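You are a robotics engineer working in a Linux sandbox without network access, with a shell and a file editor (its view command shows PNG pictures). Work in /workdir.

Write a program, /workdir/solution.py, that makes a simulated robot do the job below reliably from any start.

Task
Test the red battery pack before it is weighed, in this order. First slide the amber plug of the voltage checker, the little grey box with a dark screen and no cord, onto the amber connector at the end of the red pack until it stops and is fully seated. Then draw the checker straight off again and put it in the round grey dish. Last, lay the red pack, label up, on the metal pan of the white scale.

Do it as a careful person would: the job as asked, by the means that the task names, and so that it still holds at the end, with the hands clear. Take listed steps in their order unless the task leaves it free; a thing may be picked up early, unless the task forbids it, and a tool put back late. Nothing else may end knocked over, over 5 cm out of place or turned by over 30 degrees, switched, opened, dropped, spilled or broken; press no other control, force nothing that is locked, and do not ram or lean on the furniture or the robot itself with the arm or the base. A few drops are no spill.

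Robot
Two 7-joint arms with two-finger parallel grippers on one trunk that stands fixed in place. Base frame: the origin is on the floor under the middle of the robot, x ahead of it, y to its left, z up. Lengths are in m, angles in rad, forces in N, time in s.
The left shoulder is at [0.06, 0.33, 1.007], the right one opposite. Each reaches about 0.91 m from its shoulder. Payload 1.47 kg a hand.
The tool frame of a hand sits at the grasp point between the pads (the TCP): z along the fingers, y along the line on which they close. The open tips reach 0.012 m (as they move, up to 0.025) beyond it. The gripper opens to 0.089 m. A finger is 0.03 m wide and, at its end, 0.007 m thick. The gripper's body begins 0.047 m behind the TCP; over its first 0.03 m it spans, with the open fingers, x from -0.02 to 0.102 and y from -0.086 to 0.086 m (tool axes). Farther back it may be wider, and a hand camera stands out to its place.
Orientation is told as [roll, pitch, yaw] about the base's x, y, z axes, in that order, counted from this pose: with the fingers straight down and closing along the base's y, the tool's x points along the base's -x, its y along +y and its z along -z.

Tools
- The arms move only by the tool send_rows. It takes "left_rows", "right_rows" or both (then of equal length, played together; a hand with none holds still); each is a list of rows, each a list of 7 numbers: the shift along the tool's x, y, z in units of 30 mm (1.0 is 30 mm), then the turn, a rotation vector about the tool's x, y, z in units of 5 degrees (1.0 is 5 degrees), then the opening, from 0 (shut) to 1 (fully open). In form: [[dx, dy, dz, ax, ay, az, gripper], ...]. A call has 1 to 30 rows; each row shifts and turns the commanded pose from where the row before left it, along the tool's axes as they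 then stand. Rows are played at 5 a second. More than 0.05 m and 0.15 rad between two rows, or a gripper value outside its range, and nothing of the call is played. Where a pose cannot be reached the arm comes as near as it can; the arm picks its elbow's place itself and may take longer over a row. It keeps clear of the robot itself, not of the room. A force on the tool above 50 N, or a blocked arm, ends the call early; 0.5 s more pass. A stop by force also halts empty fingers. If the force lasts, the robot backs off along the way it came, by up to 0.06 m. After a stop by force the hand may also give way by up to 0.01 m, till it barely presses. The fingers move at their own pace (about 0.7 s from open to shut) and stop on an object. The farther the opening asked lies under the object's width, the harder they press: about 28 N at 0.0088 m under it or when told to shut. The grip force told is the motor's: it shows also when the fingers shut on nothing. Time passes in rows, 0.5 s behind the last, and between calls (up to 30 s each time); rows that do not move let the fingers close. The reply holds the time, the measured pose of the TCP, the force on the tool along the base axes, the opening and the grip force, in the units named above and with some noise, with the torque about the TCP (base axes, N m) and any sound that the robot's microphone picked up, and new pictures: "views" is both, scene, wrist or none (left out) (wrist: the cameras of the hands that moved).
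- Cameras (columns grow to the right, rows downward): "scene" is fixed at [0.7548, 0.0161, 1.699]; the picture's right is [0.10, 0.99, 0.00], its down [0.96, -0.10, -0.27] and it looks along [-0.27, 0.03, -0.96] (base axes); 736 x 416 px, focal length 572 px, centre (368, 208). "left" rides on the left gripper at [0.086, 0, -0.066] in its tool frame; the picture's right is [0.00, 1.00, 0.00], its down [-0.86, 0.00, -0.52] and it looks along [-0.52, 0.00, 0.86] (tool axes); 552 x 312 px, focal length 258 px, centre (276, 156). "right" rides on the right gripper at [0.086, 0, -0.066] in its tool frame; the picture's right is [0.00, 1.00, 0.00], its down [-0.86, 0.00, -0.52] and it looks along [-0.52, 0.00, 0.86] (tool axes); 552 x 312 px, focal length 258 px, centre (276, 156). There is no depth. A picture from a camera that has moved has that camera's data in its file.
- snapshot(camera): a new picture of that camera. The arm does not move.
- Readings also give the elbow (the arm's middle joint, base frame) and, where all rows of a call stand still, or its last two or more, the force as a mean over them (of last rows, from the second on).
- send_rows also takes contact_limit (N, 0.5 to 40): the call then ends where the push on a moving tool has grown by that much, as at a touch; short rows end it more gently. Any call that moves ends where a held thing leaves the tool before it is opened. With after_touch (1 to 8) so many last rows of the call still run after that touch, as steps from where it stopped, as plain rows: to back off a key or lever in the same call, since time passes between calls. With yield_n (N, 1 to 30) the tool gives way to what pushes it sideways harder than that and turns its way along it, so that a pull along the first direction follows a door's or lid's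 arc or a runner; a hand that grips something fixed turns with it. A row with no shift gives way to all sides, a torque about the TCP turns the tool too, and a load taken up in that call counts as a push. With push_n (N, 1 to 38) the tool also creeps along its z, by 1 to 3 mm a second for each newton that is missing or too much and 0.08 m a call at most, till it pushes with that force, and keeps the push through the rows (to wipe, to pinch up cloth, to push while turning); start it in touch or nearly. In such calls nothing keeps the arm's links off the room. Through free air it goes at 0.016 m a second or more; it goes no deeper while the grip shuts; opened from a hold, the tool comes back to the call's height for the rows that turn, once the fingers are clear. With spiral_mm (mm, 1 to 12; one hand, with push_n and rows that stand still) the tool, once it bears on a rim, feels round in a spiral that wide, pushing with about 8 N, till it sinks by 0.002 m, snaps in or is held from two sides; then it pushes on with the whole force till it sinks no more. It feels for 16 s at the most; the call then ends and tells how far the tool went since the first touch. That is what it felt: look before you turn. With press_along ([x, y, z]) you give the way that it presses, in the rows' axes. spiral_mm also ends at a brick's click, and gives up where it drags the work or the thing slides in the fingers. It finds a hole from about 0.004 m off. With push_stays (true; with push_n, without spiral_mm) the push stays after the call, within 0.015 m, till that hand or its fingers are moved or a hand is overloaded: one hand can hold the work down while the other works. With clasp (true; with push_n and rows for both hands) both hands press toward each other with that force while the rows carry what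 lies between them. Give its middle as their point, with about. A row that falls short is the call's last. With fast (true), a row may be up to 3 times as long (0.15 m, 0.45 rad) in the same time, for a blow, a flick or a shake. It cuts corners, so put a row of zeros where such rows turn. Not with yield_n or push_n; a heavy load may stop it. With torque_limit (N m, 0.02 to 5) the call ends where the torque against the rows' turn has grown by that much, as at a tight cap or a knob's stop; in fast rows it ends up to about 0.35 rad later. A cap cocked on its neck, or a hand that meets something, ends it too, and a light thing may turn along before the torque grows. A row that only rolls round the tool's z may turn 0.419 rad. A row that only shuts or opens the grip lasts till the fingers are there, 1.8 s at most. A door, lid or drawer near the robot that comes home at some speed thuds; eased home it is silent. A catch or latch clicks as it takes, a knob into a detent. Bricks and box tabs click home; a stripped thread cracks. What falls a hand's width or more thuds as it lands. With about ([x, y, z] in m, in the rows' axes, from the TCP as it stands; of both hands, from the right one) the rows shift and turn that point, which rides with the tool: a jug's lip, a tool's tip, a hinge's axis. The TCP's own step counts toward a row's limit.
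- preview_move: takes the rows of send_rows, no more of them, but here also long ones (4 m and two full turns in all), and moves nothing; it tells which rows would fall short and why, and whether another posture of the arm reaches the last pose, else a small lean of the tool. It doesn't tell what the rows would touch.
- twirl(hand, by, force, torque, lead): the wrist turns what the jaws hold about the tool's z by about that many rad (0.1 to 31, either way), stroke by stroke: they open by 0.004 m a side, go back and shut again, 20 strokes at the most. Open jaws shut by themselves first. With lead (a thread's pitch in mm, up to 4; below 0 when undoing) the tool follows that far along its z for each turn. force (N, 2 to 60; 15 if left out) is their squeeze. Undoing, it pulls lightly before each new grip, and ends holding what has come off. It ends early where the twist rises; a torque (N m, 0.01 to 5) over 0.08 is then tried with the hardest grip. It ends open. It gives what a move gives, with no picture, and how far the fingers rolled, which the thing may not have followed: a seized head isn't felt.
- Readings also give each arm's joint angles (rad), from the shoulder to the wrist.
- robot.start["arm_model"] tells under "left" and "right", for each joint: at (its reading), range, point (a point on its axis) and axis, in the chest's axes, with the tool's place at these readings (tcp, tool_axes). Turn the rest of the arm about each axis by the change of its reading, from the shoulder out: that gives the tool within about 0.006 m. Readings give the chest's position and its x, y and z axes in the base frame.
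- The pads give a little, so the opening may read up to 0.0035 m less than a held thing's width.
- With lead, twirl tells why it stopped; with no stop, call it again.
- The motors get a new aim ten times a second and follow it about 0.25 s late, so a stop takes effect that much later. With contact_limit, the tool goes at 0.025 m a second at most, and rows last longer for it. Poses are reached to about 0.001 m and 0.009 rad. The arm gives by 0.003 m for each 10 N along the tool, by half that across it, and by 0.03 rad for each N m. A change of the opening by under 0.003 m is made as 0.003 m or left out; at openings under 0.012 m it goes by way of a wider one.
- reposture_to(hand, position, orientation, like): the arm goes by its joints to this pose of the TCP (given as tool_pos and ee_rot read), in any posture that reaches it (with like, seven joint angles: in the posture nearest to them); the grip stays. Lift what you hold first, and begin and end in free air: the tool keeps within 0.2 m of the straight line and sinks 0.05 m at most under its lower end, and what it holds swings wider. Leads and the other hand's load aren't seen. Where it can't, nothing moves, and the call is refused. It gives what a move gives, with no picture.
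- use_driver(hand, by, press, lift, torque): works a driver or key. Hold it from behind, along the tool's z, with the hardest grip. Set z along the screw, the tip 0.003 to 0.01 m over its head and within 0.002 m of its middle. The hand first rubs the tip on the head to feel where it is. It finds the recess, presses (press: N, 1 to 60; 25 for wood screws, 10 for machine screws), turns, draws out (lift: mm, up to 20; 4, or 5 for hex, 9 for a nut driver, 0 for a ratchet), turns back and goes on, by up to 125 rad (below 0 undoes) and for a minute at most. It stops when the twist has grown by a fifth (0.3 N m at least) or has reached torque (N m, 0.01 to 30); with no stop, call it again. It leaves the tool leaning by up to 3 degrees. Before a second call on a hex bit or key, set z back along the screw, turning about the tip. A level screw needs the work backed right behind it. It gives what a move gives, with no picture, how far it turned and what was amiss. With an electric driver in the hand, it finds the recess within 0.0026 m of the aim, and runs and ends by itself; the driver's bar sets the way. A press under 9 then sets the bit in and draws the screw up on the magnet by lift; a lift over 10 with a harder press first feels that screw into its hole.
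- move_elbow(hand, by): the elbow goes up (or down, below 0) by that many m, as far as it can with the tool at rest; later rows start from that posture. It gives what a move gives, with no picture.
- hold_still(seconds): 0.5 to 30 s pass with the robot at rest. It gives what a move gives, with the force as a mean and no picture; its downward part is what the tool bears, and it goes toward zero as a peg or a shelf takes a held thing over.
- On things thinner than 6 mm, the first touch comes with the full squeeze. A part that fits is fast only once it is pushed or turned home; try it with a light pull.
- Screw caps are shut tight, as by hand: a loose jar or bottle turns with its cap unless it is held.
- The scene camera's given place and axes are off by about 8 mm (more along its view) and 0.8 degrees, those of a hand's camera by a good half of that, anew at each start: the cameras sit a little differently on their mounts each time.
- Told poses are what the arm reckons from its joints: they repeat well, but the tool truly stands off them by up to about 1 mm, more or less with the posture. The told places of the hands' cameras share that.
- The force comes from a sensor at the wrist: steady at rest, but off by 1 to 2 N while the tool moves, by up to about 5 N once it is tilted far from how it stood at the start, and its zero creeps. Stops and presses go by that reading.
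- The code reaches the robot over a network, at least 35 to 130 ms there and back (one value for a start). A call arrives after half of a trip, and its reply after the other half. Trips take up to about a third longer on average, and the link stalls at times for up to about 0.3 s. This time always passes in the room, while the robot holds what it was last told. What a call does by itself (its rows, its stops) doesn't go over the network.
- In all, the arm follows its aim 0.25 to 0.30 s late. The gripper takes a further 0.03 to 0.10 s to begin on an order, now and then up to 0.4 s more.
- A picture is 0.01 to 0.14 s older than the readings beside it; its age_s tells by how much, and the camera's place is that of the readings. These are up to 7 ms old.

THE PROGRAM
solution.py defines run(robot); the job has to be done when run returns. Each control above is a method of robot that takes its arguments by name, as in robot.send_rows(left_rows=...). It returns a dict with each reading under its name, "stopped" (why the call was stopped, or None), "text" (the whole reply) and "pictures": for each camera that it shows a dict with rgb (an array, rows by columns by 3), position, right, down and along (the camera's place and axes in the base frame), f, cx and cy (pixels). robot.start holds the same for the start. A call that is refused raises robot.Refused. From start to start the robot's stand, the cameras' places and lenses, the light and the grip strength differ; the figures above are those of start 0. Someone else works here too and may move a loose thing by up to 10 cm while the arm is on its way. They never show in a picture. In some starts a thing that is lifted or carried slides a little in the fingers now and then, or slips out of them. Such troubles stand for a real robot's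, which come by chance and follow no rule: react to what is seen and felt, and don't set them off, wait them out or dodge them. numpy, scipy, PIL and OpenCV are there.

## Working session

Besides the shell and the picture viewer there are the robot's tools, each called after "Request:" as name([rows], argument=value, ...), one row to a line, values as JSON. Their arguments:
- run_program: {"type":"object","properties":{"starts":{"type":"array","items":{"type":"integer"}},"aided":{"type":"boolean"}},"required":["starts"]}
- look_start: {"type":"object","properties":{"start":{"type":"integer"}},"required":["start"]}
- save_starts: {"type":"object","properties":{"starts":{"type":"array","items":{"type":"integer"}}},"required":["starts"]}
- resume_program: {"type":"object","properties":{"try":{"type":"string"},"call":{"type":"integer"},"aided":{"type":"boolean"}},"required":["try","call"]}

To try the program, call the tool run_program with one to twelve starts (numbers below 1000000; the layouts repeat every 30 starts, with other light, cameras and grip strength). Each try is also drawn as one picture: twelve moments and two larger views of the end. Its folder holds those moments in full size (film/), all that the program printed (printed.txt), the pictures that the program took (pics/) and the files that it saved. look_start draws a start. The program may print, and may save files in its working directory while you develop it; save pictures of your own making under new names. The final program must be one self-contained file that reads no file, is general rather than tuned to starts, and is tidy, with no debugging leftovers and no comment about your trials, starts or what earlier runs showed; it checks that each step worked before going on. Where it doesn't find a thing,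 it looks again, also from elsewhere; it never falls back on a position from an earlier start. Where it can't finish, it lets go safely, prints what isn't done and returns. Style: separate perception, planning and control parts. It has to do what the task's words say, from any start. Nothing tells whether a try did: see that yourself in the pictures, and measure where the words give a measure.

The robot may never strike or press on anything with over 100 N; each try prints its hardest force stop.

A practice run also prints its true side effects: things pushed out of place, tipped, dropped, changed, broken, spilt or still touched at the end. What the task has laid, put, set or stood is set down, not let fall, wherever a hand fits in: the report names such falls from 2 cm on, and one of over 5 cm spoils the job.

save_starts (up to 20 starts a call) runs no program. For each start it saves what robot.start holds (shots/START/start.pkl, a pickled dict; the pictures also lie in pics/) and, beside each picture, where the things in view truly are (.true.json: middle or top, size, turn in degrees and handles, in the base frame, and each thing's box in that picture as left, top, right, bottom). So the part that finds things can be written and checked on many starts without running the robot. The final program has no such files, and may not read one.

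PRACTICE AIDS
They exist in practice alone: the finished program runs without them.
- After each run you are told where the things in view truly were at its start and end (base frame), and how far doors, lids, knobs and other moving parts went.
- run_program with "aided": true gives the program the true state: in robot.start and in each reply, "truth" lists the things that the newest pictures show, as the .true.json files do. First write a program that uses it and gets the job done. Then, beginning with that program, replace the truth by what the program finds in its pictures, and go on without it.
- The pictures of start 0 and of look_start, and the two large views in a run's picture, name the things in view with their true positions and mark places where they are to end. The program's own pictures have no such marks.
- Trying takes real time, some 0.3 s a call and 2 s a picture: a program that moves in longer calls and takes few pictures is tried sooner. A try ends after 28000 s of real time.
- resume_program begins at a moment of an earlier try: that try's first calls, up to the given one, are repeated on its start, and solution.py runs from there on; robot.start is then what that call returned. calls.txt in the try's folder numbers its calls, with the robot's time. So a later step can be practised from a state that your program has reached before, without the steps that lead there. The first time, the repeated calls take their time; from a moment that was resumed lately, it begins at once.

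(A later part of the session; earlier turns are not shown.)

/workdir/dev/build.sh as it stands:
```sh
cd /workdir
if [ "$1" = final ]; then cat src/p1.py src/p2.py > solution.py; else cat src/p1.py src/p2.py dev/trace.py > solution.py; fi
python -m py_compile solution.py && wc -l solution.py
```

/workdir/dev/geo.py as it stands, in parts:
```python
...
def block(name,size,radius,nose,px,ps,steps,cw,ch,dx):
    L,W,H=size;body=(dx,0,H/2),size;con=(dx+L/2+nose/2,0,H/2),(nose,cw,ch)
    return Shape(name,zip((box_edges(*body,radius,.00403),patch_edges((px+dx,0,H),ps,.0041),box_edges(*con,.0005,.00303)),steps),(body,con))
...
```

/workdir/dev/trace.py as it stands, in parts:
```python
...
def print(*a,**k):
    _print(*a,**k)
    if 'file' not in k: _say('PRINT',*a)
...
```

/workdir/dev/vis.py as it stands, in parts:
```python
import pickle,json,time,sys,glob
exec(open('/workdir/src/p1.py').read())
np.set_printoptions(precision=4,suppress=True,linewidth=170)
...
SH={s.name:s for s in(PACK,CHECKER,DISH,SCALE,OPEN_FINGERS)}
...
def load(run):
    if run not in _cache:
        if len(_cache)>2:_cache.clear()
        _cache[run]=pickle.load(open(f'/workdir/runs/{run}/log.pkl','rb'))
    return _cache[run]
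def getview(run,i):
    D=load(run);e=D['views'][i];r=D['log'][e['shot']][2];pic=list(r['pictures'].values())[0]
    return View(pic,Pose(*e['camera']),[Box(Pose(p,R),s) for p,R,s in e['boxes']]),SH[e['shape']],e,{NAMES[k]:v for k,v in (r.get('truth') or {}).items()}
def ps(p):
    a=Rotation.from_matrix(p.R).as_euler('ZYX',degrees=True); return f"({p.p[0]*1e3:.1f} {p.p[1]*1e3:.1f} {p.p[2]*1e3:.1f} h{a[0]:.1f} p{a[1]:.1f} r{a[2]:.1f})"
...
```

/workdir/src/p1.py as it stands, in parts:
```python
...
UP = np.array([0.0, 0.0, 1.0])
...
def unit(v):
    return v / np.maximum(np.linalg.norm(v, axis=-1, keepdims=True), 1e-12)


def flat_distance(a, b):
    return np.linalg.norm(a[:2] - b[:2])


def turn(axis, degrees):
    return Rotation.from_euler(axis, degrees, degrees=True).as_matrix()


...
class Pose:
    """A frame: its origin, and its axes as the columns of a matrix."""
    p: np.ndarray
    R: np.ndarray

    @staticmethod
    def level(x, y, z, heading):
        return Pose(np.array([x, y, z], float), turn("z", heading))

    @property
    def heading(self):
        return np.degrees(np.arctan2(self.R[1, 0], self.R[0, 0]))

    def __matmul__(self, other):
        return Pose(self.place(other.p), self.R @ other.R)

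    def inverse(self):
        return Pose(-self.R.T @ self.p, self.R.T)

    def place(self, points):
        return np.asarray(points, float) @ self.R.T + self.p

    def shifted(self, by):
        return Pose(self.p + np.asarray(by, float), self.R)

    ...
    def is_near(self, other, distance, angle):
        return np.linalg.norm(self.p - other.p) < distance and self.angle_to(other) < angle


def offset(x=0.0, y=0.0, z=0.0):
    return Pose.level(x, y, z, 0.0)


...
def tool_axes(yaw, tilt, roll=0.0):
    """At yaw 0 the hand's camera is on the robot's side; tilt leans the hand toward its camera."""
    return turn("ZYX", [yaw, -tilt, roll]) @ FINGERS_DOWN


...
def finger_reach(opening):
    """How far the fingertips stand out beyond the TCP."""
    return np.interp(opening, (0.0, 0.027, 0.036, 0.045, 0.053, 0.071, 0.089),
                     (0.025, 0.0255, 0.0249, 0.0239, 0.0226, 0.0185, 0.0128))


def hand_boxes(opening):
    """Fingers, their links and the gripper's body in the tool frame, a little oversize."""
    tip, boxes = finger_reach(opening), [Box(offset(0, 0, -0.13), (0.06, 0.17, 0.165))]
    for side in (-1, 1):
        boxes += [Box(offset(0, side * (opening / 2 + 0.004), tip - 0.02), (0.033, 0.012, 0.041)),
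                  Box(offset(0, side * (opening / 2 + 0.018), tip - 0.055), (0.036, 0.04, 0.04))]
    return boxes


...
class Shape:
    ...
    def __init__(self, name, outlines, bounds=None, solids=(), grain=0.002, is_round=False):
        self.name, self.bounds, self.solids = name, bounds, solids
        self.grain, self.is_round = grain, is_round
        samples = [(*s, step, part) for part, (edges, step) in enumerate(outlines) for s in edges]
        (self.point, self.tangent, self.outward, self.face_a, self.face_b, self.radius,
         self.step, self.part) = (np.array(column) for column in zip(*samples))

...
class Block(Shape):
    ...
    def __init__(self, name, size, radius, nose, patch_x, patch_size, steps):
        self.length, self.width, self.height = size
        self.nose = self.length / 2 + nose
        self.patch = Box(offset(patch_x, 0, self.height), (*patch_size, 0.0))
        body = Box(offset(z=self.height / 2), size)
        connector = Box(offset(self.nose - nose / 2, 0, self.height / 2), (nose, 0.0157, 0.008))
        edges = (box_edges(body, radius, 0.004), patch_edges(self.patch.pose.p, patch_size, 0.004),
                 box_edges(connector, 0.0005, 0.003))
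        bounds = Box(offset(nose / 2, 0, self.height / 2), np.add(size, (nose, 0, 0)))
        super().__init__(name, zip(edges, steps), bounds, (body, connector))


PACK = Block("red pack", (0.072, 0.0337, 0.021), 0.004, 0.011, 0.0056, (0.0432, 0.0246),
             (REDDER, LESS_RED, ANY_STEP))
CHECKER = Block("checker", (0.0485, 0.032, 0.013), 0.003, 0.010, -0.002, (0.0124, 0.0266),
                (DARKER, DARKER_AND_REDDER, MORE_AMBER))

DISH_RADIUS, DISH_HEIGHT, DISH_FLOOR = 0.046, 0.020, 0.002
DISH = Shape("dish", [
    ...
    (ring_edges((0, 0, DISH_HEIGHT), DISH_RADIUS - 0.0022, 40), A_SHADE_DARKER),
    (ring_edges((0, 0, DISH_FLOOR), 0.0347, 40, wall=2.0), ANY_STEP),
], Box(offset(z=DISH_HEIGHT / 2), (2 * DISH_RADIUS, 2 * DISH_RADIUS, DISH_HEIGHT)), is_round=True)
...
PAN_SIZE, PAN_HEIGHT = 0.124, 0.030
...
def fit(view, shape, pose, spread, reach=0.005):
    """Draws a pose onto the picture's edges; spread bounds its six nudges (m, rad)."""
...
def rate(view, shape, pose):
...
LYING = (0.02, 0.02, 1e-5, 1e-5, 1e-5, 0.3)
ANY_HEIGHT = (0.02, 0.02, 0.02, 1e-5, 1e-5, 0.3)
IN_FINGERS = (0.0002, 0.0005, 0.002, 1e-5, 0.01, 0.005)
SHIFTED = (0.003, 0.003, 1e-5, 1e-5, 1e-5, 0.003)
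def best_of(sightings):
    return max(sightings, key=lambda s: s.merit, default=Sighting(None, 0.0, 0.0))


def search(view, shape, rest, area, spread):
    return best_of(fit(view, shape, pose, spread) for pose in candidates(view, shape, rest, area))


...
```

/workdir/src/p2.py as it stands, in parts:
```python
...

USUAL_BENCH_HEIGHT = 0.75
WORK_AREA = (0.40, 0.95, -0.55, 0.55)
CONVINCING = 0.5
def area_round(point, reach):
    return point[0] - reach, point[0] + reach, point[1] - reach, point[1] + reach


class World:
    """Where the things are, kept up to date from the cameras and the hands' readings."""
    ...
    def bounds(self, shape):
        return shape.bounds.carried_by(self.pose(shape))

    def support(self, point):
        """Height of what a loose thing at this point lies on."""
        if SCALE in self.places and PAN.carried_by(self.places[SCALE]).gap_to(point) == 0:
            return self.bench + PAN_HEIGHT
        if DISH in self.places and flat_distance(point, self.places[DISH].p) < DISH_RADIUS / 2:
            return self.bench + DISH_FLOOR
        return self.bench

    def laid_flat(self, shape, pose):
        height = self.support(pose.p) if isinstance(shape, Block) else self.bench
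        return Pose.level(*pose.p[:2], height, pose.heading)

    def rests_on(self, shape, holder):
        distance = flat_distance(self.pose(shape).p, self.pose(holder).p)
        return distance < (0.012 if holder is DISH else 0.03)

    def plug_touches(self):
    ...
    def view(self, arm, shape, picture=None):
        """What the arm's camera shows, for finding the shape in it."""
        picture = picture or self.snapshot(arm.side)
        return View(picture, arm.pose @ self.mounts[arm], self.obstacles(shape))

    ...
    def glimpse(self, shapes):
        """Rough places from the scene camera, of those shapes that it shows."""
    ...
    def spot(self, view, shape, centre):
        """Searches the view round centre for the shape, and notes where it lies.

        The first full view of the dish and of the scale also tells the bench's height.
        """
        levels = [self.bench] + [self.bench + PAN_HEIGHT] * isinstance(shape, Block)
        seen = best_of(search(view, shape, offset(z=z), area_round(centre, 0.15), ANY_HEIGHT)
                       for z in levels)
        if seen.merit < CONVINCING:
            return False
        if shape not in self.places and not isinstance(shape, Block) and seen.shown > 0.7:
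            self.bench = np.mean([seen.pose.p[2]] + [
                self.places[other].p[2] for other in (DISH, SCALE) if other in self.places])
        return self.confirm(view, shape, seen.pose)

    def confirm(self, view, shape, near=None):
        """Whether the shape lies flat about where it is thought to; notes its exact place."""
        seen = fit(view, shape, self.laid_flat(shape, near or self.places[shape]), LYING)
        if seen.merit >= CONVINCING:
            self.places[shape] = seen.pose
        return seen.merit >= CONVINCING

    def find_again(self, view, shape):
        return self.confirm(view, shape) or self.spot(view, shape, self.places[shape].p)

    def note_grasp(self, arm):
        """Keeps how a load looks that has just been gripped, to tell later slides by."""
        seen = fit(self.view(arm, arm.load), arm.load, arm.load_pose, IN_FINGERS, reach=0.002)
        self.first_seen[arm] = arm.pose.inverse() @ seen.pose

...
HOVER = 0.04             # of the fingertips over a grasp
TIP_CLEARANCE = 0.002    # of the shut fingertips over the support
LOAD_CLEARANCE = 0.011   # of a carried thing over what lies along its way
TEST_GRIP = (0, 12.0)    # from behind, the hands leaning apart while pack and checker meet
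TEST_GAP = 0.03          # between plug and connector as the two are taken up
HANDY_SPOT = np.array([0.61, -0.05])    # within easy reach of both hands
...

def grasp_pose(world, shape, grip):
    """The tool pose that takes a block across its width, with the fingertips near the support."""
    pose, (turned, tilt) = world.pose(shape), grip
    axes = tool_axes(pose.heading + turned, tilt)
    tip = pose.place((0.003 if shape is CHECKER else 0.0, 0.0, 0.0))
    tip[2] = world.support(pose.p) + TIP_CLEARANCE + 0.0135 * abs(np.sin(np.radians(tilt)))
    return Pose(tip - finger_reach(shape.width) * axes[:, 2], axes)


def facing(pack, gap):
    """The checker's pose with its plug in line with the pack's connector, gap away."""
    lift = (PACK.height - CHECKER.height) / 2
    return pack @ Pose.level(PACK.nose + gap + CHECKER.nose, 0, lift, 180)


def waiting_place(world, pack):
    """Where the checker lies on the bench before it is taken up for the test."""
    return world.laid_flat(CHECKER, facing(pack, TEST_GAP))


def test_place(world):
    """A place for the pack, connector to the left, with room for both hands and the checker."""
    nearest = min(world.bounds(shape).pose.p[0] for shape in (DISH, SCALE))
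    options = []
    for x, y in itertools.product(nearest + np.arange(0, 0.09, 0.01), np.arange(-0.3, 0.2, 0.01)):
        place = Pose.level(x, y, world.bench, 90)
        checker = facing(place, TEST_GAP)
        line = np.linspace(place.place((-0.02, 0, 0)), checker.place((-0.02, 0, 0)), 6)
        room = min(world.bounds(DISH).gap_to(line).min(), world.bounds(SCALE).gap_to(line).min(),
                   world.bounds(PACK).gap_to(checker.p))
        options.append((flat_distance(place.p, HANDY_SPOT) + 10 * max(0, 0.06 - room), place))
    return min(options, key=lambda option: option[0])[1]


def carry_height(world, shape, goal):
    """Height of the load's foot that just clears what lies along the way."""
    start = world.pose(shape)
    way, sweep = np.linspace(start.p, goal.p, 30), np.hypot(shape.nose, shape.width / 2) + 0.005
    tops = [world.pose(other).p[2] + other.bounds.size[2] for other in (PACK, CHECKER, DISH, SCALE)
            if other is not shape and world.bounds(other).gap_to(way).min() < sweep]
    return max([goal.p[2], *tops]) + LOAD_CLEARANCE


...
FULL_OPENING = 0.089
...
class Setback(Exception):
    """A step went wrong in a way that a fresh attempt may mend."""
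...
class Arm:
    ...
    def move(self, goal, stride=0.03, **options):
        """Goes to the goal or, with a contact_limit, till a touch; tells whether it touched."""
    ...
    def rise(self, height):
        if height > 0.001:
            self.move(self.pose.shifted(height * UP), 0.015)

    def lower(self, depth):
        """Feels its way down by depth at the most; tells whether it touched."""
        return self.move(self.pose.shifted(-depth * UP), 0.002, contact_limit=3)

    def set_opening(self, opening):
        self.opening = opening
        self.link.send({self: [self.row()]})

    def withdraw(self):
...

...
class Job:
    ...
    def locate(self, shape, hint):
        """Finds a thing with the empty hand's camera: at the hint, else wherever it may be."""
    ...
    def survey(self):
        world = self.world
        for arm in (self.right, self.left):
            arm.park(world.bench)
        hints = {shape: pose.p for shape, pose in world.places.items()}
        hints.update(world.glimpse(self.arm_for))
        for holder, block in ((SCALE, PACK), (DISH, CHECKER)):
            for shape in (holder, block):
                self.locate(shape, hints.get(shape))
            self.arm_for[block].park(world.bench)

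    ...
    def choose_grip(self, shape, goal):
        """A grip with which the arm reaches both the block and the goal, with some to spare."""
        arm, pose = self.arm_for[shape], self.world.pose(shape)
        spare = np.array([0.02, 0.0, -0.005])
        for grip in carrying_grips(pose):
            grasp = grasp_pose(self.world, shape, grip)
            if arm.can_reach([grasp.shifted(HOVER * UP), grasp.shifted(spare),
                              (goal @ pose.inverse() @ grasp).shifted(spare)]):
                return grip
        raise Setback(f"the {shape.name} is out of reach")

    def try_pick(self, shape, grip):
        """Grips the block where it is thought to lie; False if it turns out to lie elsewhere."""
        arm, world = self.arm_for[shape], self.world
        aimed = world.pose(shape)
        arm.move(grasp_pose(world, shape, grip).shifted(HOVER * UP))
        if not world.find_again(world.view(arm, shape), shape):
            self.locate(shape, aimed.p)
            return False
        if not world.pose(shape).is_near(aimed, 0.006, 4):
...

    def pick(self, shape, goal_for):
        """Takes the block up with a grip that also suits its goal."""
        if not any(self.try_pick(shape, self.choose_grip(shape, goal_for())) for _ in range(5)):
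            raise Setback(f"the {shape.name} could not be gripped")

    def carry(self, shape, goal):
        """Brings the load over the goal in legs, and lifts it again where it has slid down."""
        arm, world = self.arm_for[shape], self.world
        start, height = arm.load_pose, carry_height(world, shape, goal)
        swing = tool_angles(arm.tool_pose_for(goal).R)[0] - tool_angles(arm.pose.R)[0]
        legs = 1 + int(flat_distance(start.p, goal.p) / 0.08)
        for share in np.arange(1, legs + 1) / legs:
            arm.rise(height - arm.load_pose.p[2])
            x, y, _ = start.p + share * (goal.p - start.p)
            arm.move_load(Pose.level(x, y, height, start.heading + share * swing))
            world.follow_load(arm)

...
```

View /workdir/v/a.png

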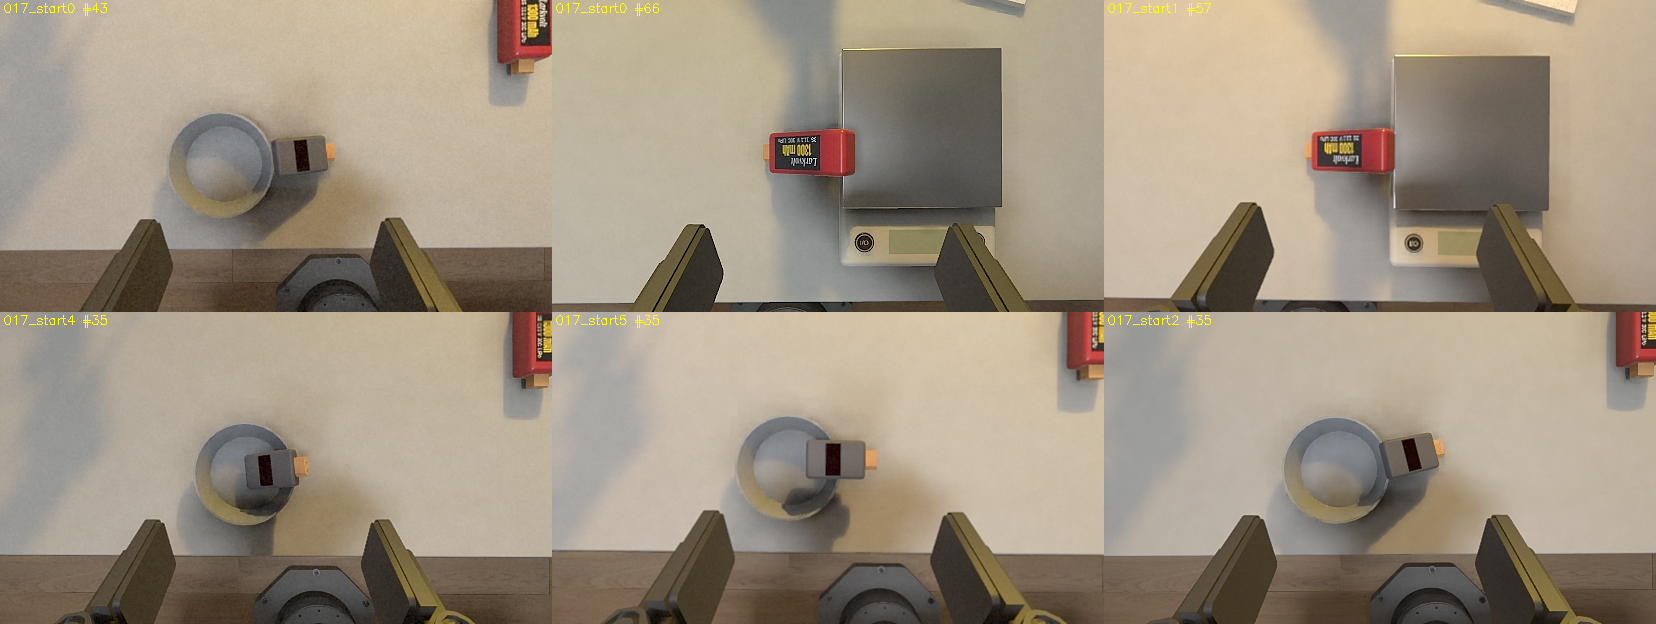

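```bash
cd /workdir; rm dev/inject.py; cp src/p2.py src/p2_v2.py; python - <<'EOF'
def sub(s,a,b):
    assert s.count(a)==1,(s.count(a),a); return s.replace(a,b)
s=open('src/p1.py').read()
s=sub(s,'''    def __matmul__(self, other):''','''    @property
    def lean(self):
        return np.degrees(np.arccos(min(1.0, self.R[2, 2])))

    def __matmul__(self, other):''')
s=sub(s,'''def hand_boxes(opening):''','''def finger_points(opening):
    """Points over the ends and the backs of both fingers, in the tool frame."""
    profile = ((0.0, 0.0), (0.0075, 0.0), (0.0085, 0.015), (0.012, 0.025), (0.038, 0.035))
    return np.array([(x, side * (opening / 2 + out), finger_reach(opening) - back)
                     for x in np.linspace(-0.015, 0.015, 7)
                     for side in (-1, 1) for out, back in profile])


def hand_boxes(opening):''')
s=sub(s,'''IN_FINGERS = (''','''LEANING = (0.02, 0.02, 0.02, 0.03, 0.3, 0.3)
IN_FINGERS = (''')
s=sub(s,'''        super().__init__(name, zip(edges, steps), bounds, (body, connector))
''','''        super().__init__(name, zip(edges, steps), bounds, (body, connector))

    def leaning(self, pitch):
        """The block's pose with one end propped up and the other at height 0."""
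        return Pose(abs(np.sin(np.radians(pitch))) * self.nose * UP, turn("y", pitch))
''')
open('src/p1.py','w').write(s)

s=open('src/p2.py').read()
s=sub(s,'''    def rests_on(self, shape, holder):
        distance = flat_distance(self.pose(shape).p, self.pose(holder).p)
        return distance < (0.012 if holder is DISH else 0.03)
''','''    def gap_to(self, shape, points):
        """Distance of the points from a thing, or from the dish's wall, as seen from above."""
        if shape is not DISH:
            return self.bounds(shape).gap_to(points)
        radius = np.linalg.norm((points - self.pose(DISH).p)[..., :2], axis=-1)
        return np.maximum(0.0, np.maximum(radius - DISH_RADIUS, DISH_FLOOR_RADIUS - radius))

    def top(self, shape):
        return self.pose(shape).p[2] + shape.bounds.size[2]

    def may_lean(self, shape, pose):
        """Whether a block at this pose reaches over the dish's wall or the scale."""
        return isinstance(shape, Block) and any(
            self.gap_to(holder, pose.place(shape.point)).min() < 0.005
            for holder in (DISH, SCALE) if holder in self.places)

    def rests_on(self, shape, holder):
        pose = self.pose(shape)
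        distance = flat_distance(pose.p, self.pose(holder).p)
        if holder is DISH:
            return distance < 0.03 and pose.p[2] < self.top(DISH) - 0.002
        return distance < 0.02 and pose.lean < 5
''')
s=sub(s,'''        levels = [self.bench] + [self.bench + PAN_HEIGHT] * isinstance(shape, Block)
        seen = best_of(search(view, shape, offset(z=z), area_round(centre, 0.15), ANY_HEIGHT)
                       for z in levels)
        if seen.merit < CONVINCING:
''','''        area, bench = area_round(centre, 0.15), offset(z=self.bench)
        rests = [bench, bench @ offset(z=PAN_HEIGHT)] if isinstance(shape, Block) else [bench]
        seen = best_of(search(view, shape, rest, area, ANY_HEIGHT) for rest in rests)
        if isinstance(shape, Block) and (seen.merit < CONVINCING or self.may_lean(shape, seen.pose)):
            seen = best_of([seen] + [search(view, shape, bench @ shape.leaning(pitch), area, LEANING)
                                     for pitch in (-25, 25)])
        if seen.merit < CONVINCING:
''')
s=sub(s,'''        """Whether the shape lies flat about where it is thought to; notes its exact place."""
        seen = fit(view, shape, self.laid_flat(shape, near or self.places[shape]), LYING)
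''','''        """Whether the shape lies about where it is thought to; notes its exact place."""
        near = near or self.places[shape]
        seen = fit(view, shape, self.laid_flat(shape, near), LYING)
        if self.may_lean(shape, near):
            leaning = fit(view, shape, near, LEANING)
            if leaning.merit > seen.merit + 0.08 and not leaning.pose.is_near(seen.pose, 0.008, 8):
                seen = leaning
''')
s=sub(s,'''TIP_CLEARANCE = 0.002    # of the shut fingertips over the support
''','''TIP_CLEARANCE = 0.002    # of the shut fingertips over the support
FINGER_PLAY = 0.007      # between each finger and the block as they come down
''')
s=sub(s,'''def grasp_pose(world, shape, grip):
    """The tool pose that takes a block across its width, with the fingertips near the support."""
    pose, (turned, tilt) = world.pose(shape), grip
    axes = tool_axes(pose.heading + turned, tilt)
    tip = pose.place((0.003 if shape is CHECKER else 0.0, 0.0, 0.0))
    tip[2] = world.support(pose.p) + TIP_CLEARANCE + 0.0135 * abs(np.sin(np.radians(tilt)))
    return Pose(tip - finger_reach(shape.width) * axes[:, 2], axes)
''','''def grasp_pose(world, shape, grip):
    """The tool pose that takes a block across its width, with the fingertips near its foot."""
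    pose, axes = world.pose(shape), tool_axes(*grip)
    clearance = TIP_CLEARANCE if world.lies_flat(shape) else 2.5 * TIP_CLEARANCE
    tip = np.array([0.003 if shape is CHECKER else 0.0, 0.0, clearance + 0.0135 * abs(axes[2, 0])])
    return pose @ Pose(tip - finger_reach(shape.width) * axes[:, 2], axes)


def squared_by_fingers(seen):
    """A block's pose in the tool frame once the fingers have centred it and turned it square."""
    ahead, across = unit(seen.R[:, 0] * (1, 0, 1)), unit(seen.R[:, 1] * (0, 1, 0))
    return Pose(seen.p * (1, 0, 1), np.column_stack([ahead, across, np.cross(ahead, across)]))


def finger_room(world, shape, grasp):
    """How far the open fingers keep off the other things as they come down round the block."""
    points = grasp.place(finger_points(shape.width + 2 * FINGER_PLAY))
    return min(world.gap_to(other, points[points[:, 2] < world.top(other)]).min(initial=1.0)
               for other in THINGS if other is not shape)


def way_out(world, shape, grasp):
    """A short shift of a block that makes room for the fingers, toward the middle if it may."""
    def gain(shift):
        room = min(0.012, finger_room(world, shape, grasp.shifted(shift)))
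        return room - 0.1 * flat_distance(grasp.p + shift, HANDY_SPOT)
    return max((0.025 * turn("z", bearing)[:, 0] for bearing in range(0, 360, 15)), key=gain)
''')
s=sub(s,'''    def gap_to(self, shape, points):''','''    def lies_flat(self, shape):
        pose = self.pose(shape)
        return pose.is_near(self.laid_flat(shape, pose), 0.004, 4)

    def gap_to(self, shape, points):''')
s=sub(s,"return distance < 0.02 and pose.lean < 5","return distance < 0.02 and self.lies_flat(shape)")
s=sub(s,'''    tops = [world.pose(other).p[2] + other.bounds.size[2] for other in (PACK, CHECKER, DISH, SCALE)
            if other is not shape and world.bounds(other).gap_to(way).min() < sweep]
''','''    tops = [world.top(other) for other in THINGS
            if other is not shape and world.gap_to(other, way).min() < sweep]
''')
s=sub(s,'''        room = min(world.bounds(DISH).gap_to(line).min(), world.bounds(SCALE).gap_to(line).min(),
                   world.bounds(PACK).gap_to(checker.p))
''','''        room = min(world.gap_to(DISH, line).min(), world.gap_to(SCALE, line).min(),
                   world.gap_to(PACK, checker.p))
''')
s=sub(s,'''USUAL_BENCH_HEIGHT = 0.75
''','''THINGS = (PACK, CHECKER, DISH, SCALE)
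USUAL_BENCH_HEIGHT = 0.75
''')
s=sub(s,"hints.update(world.glimpse(self.arm_for))","hints.update(world.glimpse(THINGS))")
a=s.index("    def try_pick("); b=s.index("    def pick(")
s=s[:a]+'''    def hover_over(self, shape, grip):
        """Brings the open hand over the block; False if that turns out to lie elsewhere."""
        arm, world = self.arm_for[shape], self.world
        aimed = world.pose(shape)
        arm.move(grasp_pose(world, shape, grip).shifted(HOVER * aimed.R[:, 2]))
        if not world.find_again(world.view(arm, shape), shape):
            self.locate(shape, aimed.p)
            return False
        return world.pose(shape).is_near(aimed, 0.006, 5)

    def drag_clear(self, shape, grasp):
        """Slides a block under the shut fingertips, away from what is in the fingers' way."""
        arm, world = self.arm_for[shape], self.world
        if not world.lies_flat(shape):
            raise Setback(f"there is no room to grip the {shape.name}")
        shift = way_out(world, shape, grasp)
        arm.set_opening(0.0)
        if arm.lower(HOVER - shape.height / 2):
            arm.move(arm.pose.shifted(shift), 0.004, push_n=5)
            world.places[shape] = world.pose(shape).shifted(shift)
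        arm.withdraw()

    def try_pick(self, shape, grip):
        """Grips the block where it is thought to lie; False if that has to be tried afresh."""
        arm, world = self.arm_for[shape], self.world
        if not self.hover_over(shape, grip):
            return False
        grasp = grasp_pose(world, shape, grip)
        if finger_room(world, shape, grasp) < 0.004:
            self.drag_clear(shape, grasp)
            return False

        arm.set_opening(shape.width + 2 * FINGER_PLAY)
        arm.move(grasp.shifted(HOVER * world.pose(shape).R[:, 2]))
        touched = arm.move(grasp, 0.004, contact_limit=4)
        if touched and arm.pose.p[2] < grasp.p[2] + 0.004:
            arm.rise(2 * TIP_CLEARANCE)
        elif touched or not world.confirm(world.view(arm, shape), shape):
            arm.withdraw()
            return False

        arm.set_opening(0.0)
        if abs(arm.width - shape.width) > 0.003:
            arm.set_opening(min(FULL_OPENING, max(arm.width, shape.width) + 2 * FINGER_PLAY))
            arm.withdraw()
            return False
        arm.grasp, arm.sag = squared_by_fingers(arm.pose.inverse() @ world.pose(shape)), 0.0
        arm.load = shape
        world.note_grasp(arm)
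        return True

'''+s[b:]
s=sub(s,"for _ in range(5)):\n            raise Setback(f\"the {shape.name} could not be gripped\")","for _ in range(7)):\n            raise Setback(f\"the {shape.name} could not be gripped\")")
s=sub(s,"for share in np.arange(1, legs + 1) / legs:","for share in np.linspace(0, 1, legs + 1):")
s=sub(s,"grasp.shifted(HOVER * UP), grasp.shifted(spare),","grasp.shifted(HOVER * pose.R[:, 2]), grasp.shifted(spare),")
open('src/p2.py','w').write(s)
s=open('src/p1.py').read()
s=sub(s,'''    @property
    def lean(self):
        return np.degrees(np.arccos(min(1.0, self.R[2, 2])))

''','')
s=sub(s,"DISH_RADIUS, DISH_HEIGHT, DISH_FLOOR = 0.046, 0.020, 0.002","DISH_RADIUS, DISH_HEIGHT = 0.046, 0.020\nDISH_FLOOR_RADIUS, DISH_FLOOR = 0.0347, 0.002")
s=sub(s,"DISH_FLOOR), 0.0347, 40","DISH_FLOOR), DISH_FLOOR_RADIUS, 40")
open('src/p1.py','w').write(s)
EOF
sh dev/build.sh
cat > dev/t14.py <<'EOF'
exec(open('/workdir/dev/vis.py').read()); exec(open('/workdir/src/p2.py').read())
for run in sorted(glob.glob('/workdir/runs/017*')):
    run=run.split('/')[-1]; D=load(run)
    for i,e in enumerate(D['views']):
        if i<6 or e['shape'] not in('checker','red pack') or not e['tag'].startswith(('spot','confirm')) or D['log'][e['shot']+1][0]=='preview_move': continue
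        v,sh,e,T=getview(run,i)
        if abs(v.camera.R[2,2])<0.99: continue
        w=World.__new__(World); w.arms=(); w.bench=0.7495
        w.places={SH[x['shape']]:Pose(*x['pose']) for x in D['views'][:6] if x['shape'] in('dish','scale')}
        t0=time.time(); r=w.spot(v,sh,v.camera.p); dt=time.time()-t0
        if r:
            p=w.places[sh]; print(run,i,sh.name,round(rate(v,sh,p).merit,2),ps(p),np.round((p.place(sh.bounds.pose.p)-T[sh]['centre'])*1e3,1),T[sh]['tilt']-90,T[sh]['yaw'],f'{dt:.1f}s',w.rests_on(sh,DISH))
        else: print(run,i,sh.name,'not found')
EOF
python dev/t14.py
```

```text
1311 solution.py
017_start0 15 checker not found
017_start0 21 red pack 0.94 (645.6 -126.0 767.3 h89.7 p30.1 r-1.1) [ 0.4  1.1 -1.4] 31 180.0 1.1s False
017_start1 10 checker 0.86 (600.9 110.2 763.3 h-76.8 p25.7 r-0.3) [0.6 1.1 1. ] -25 -166.0 1.0s False
017_start1 16 red pack 0.97 (647.7 -216.9 762.4 h90.6 p26.0 r-2.3) [-0.8  0.6 -3.6] 26 -180.0 1.1s False
017_start2 10 checker 0.88 (600.9 157.9 763.8 h-77.0 p24.9 r-2.0) [-0.3 -2.1  1.6] -25 -166.0 0.9s False
017_start3 11 checker 0.79 (598.5 207.3 760.6 h-101.6 p22.6 r-10.6) [ 0.3 -0.8 -1.4] -22 172.0 0.9s False
017_start3 17 red pack 0.8 (643.6 -95.7 749.5 h98.5 p-0.0 r0.0) [-0.2  0.7 -0. ] 0 -171.0 0.6s False
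017_start4 10 checker 0.76 (593.5 143.4 762.9 h-83.7 p-26.8 r-1.1) [-0.2 -0.1 -0. ] 28 -174.0 1.0s True
017_start4 16 red pack 0.69 (648.2 -202.2 749.5 h90.4 p0.0 r-0.0) [-0.8 -0.7 -0. ] 0 -179.0 0.6s False
017_start5 10 checker 0.84 (595.9 178.6 770.1 h-90.1 p-2.4 r-2.6) [-0.8 -0.1  0.8] 0 180.0 1.0s False
```

```bash
cd /workdir && ls && ls dev src && wc -l src/p1.py src/p2.py && cat dev/build.sh && cat dev/hooks.py && cat dev/inject_drop.py
```

```text
__pycache__
dev
pics
runs
shots
solution.py
src
start0
v
dev:
build.sh
cal.py
digest.py
fing.py
geo.py
hooks.py
inject_drop.py
k1.py
lib.py
lib2.py
mont.py
mounts.pkl
mounts2.pkl
mover.py
orth.py
raw.py
show.py
slides.py
summ.py
t1.py
t10.py
t11.py
t12.py
t13.py
t14.py
t2.py
t3.py
t4.py
t5.py
t6.py
t7.py
t8.py
t9.py
tl.py
trace.py
vis.py

src:
final_v2.py
p1.py
p1_old.py
p2.py
p2_v1.py
p2_v2.py
  485 src/p1.py
  767 src/p2.py
 1252 total
cd /workdir
if [ "$1" = final ]; then cat src/p1.py src/p2.py > solution.py; else cat src/p1.py src/p2.py dev/trace.py > solution.py; fi
python -m py_compile solution.py && wc -l solution.py
_wrap(World,'confirm',lambda s,r,*a:_report(f'confirm {r}'))
_wrap(World,'follow_load',lambda s,r,arm,*a:_report(f'follow sag{arm.sag*1e3:.1f}',True))
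_wrap(World,'spot',lambda s,r,*a:_report(f'spot {r}',True) if _last else 0)
_wrap(World,'calibrate',lambda s,r,*a:_report(f'calib {r}') if _last else 0)
_wrap(World,'glimpse',lambda s,r,*a:(_last.clear(),_say('    glimpse',{k.name:v[:2] for k,v in r.items()})))
_wrap(Arm,'move_load',lambda s,r,*a:_report('lineup') if _last else 0)
_wrap(Squeeze,'close_by',lambda s,r,d:_say(f'      sq {d*1e3:.1f} F{s.force:.1f} span {s.span*1e3:.1f}',s.left.force,s.right.force))
_wrap(World,'note_grasp',lambda s,r,*a:_report('grasp'))
_glow=screen_glow
def screen_glow(*a):
    g=_glow(*a); _say('    glow',round(g,3)); return g
import os as _os
if _os.path.exists('/workdir/dev/inject.py'): exec(open('/workdir/dev/inject.py').read())
import random as _rnd
def _drop_carry(job,shape,holder,at):
    """carry toward the holder and let the load fall when its middle is `at` from the holder's middle"""
    w=job.world; arm=job.arm_for[shape]; goal=centred_on(w,shape,holder); h=carry_height(w,shape,goal)
    arm.rise(h-arm.load_pose.p[2]); d=unit((goal.p-arm.load_pose.p)*(1,1,0)); p=w.pose(holder).p-d*at; p[2]=h
    arm.move_load(Pose(p-d*0.03,goal.R))
    rows=arm.rows_through([arm.tool_pose_for(Pose(p,goal.R))],0.015)
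    arm.opening=shape.width+0.008; rows+=arm.rows_through([arm.pose.shifted(d*0.012)],0.006)
    try: job.link.send({arm:rows})
    except Setback: pass
    w.places[shape]=w.laid_flat(shape,arm.load_pose); arm.load=None
    arm.withdraw()
    return p
def _run(robot):
    job=Job(robot); job.survey(); w=job.world; place=test_place(w)
    for shape,holder,pl,at in((CHECKER,DISH,waiting_place(w,place),_rnd.uniform(0.02,0.065)),(PACK,SCALE,place,_rnd.uniform(0.062,0.105))):
        arm=job.arm_for[shape]
        job.pick(shape,lambda:pl); job.carry(shape,pl)
        p=_drop_carry(job,shape,holder,at)
        arm.move(camera_lookout(p,w.bench)); v=w.view(arm,shape); r=w.spot(v,shape,p)
        print(shape.name,round(at*1e3),r,[(k[:5],np.round(np.array(t['centre'])-w.pose(holder).p,3).tolist(),t['tilt'],t['yaw']) for k,t in _S['truth'].items() if _N[k][0] in(shape,holder)],len(_LOG)-1)
        arm.park(w.bench)
```

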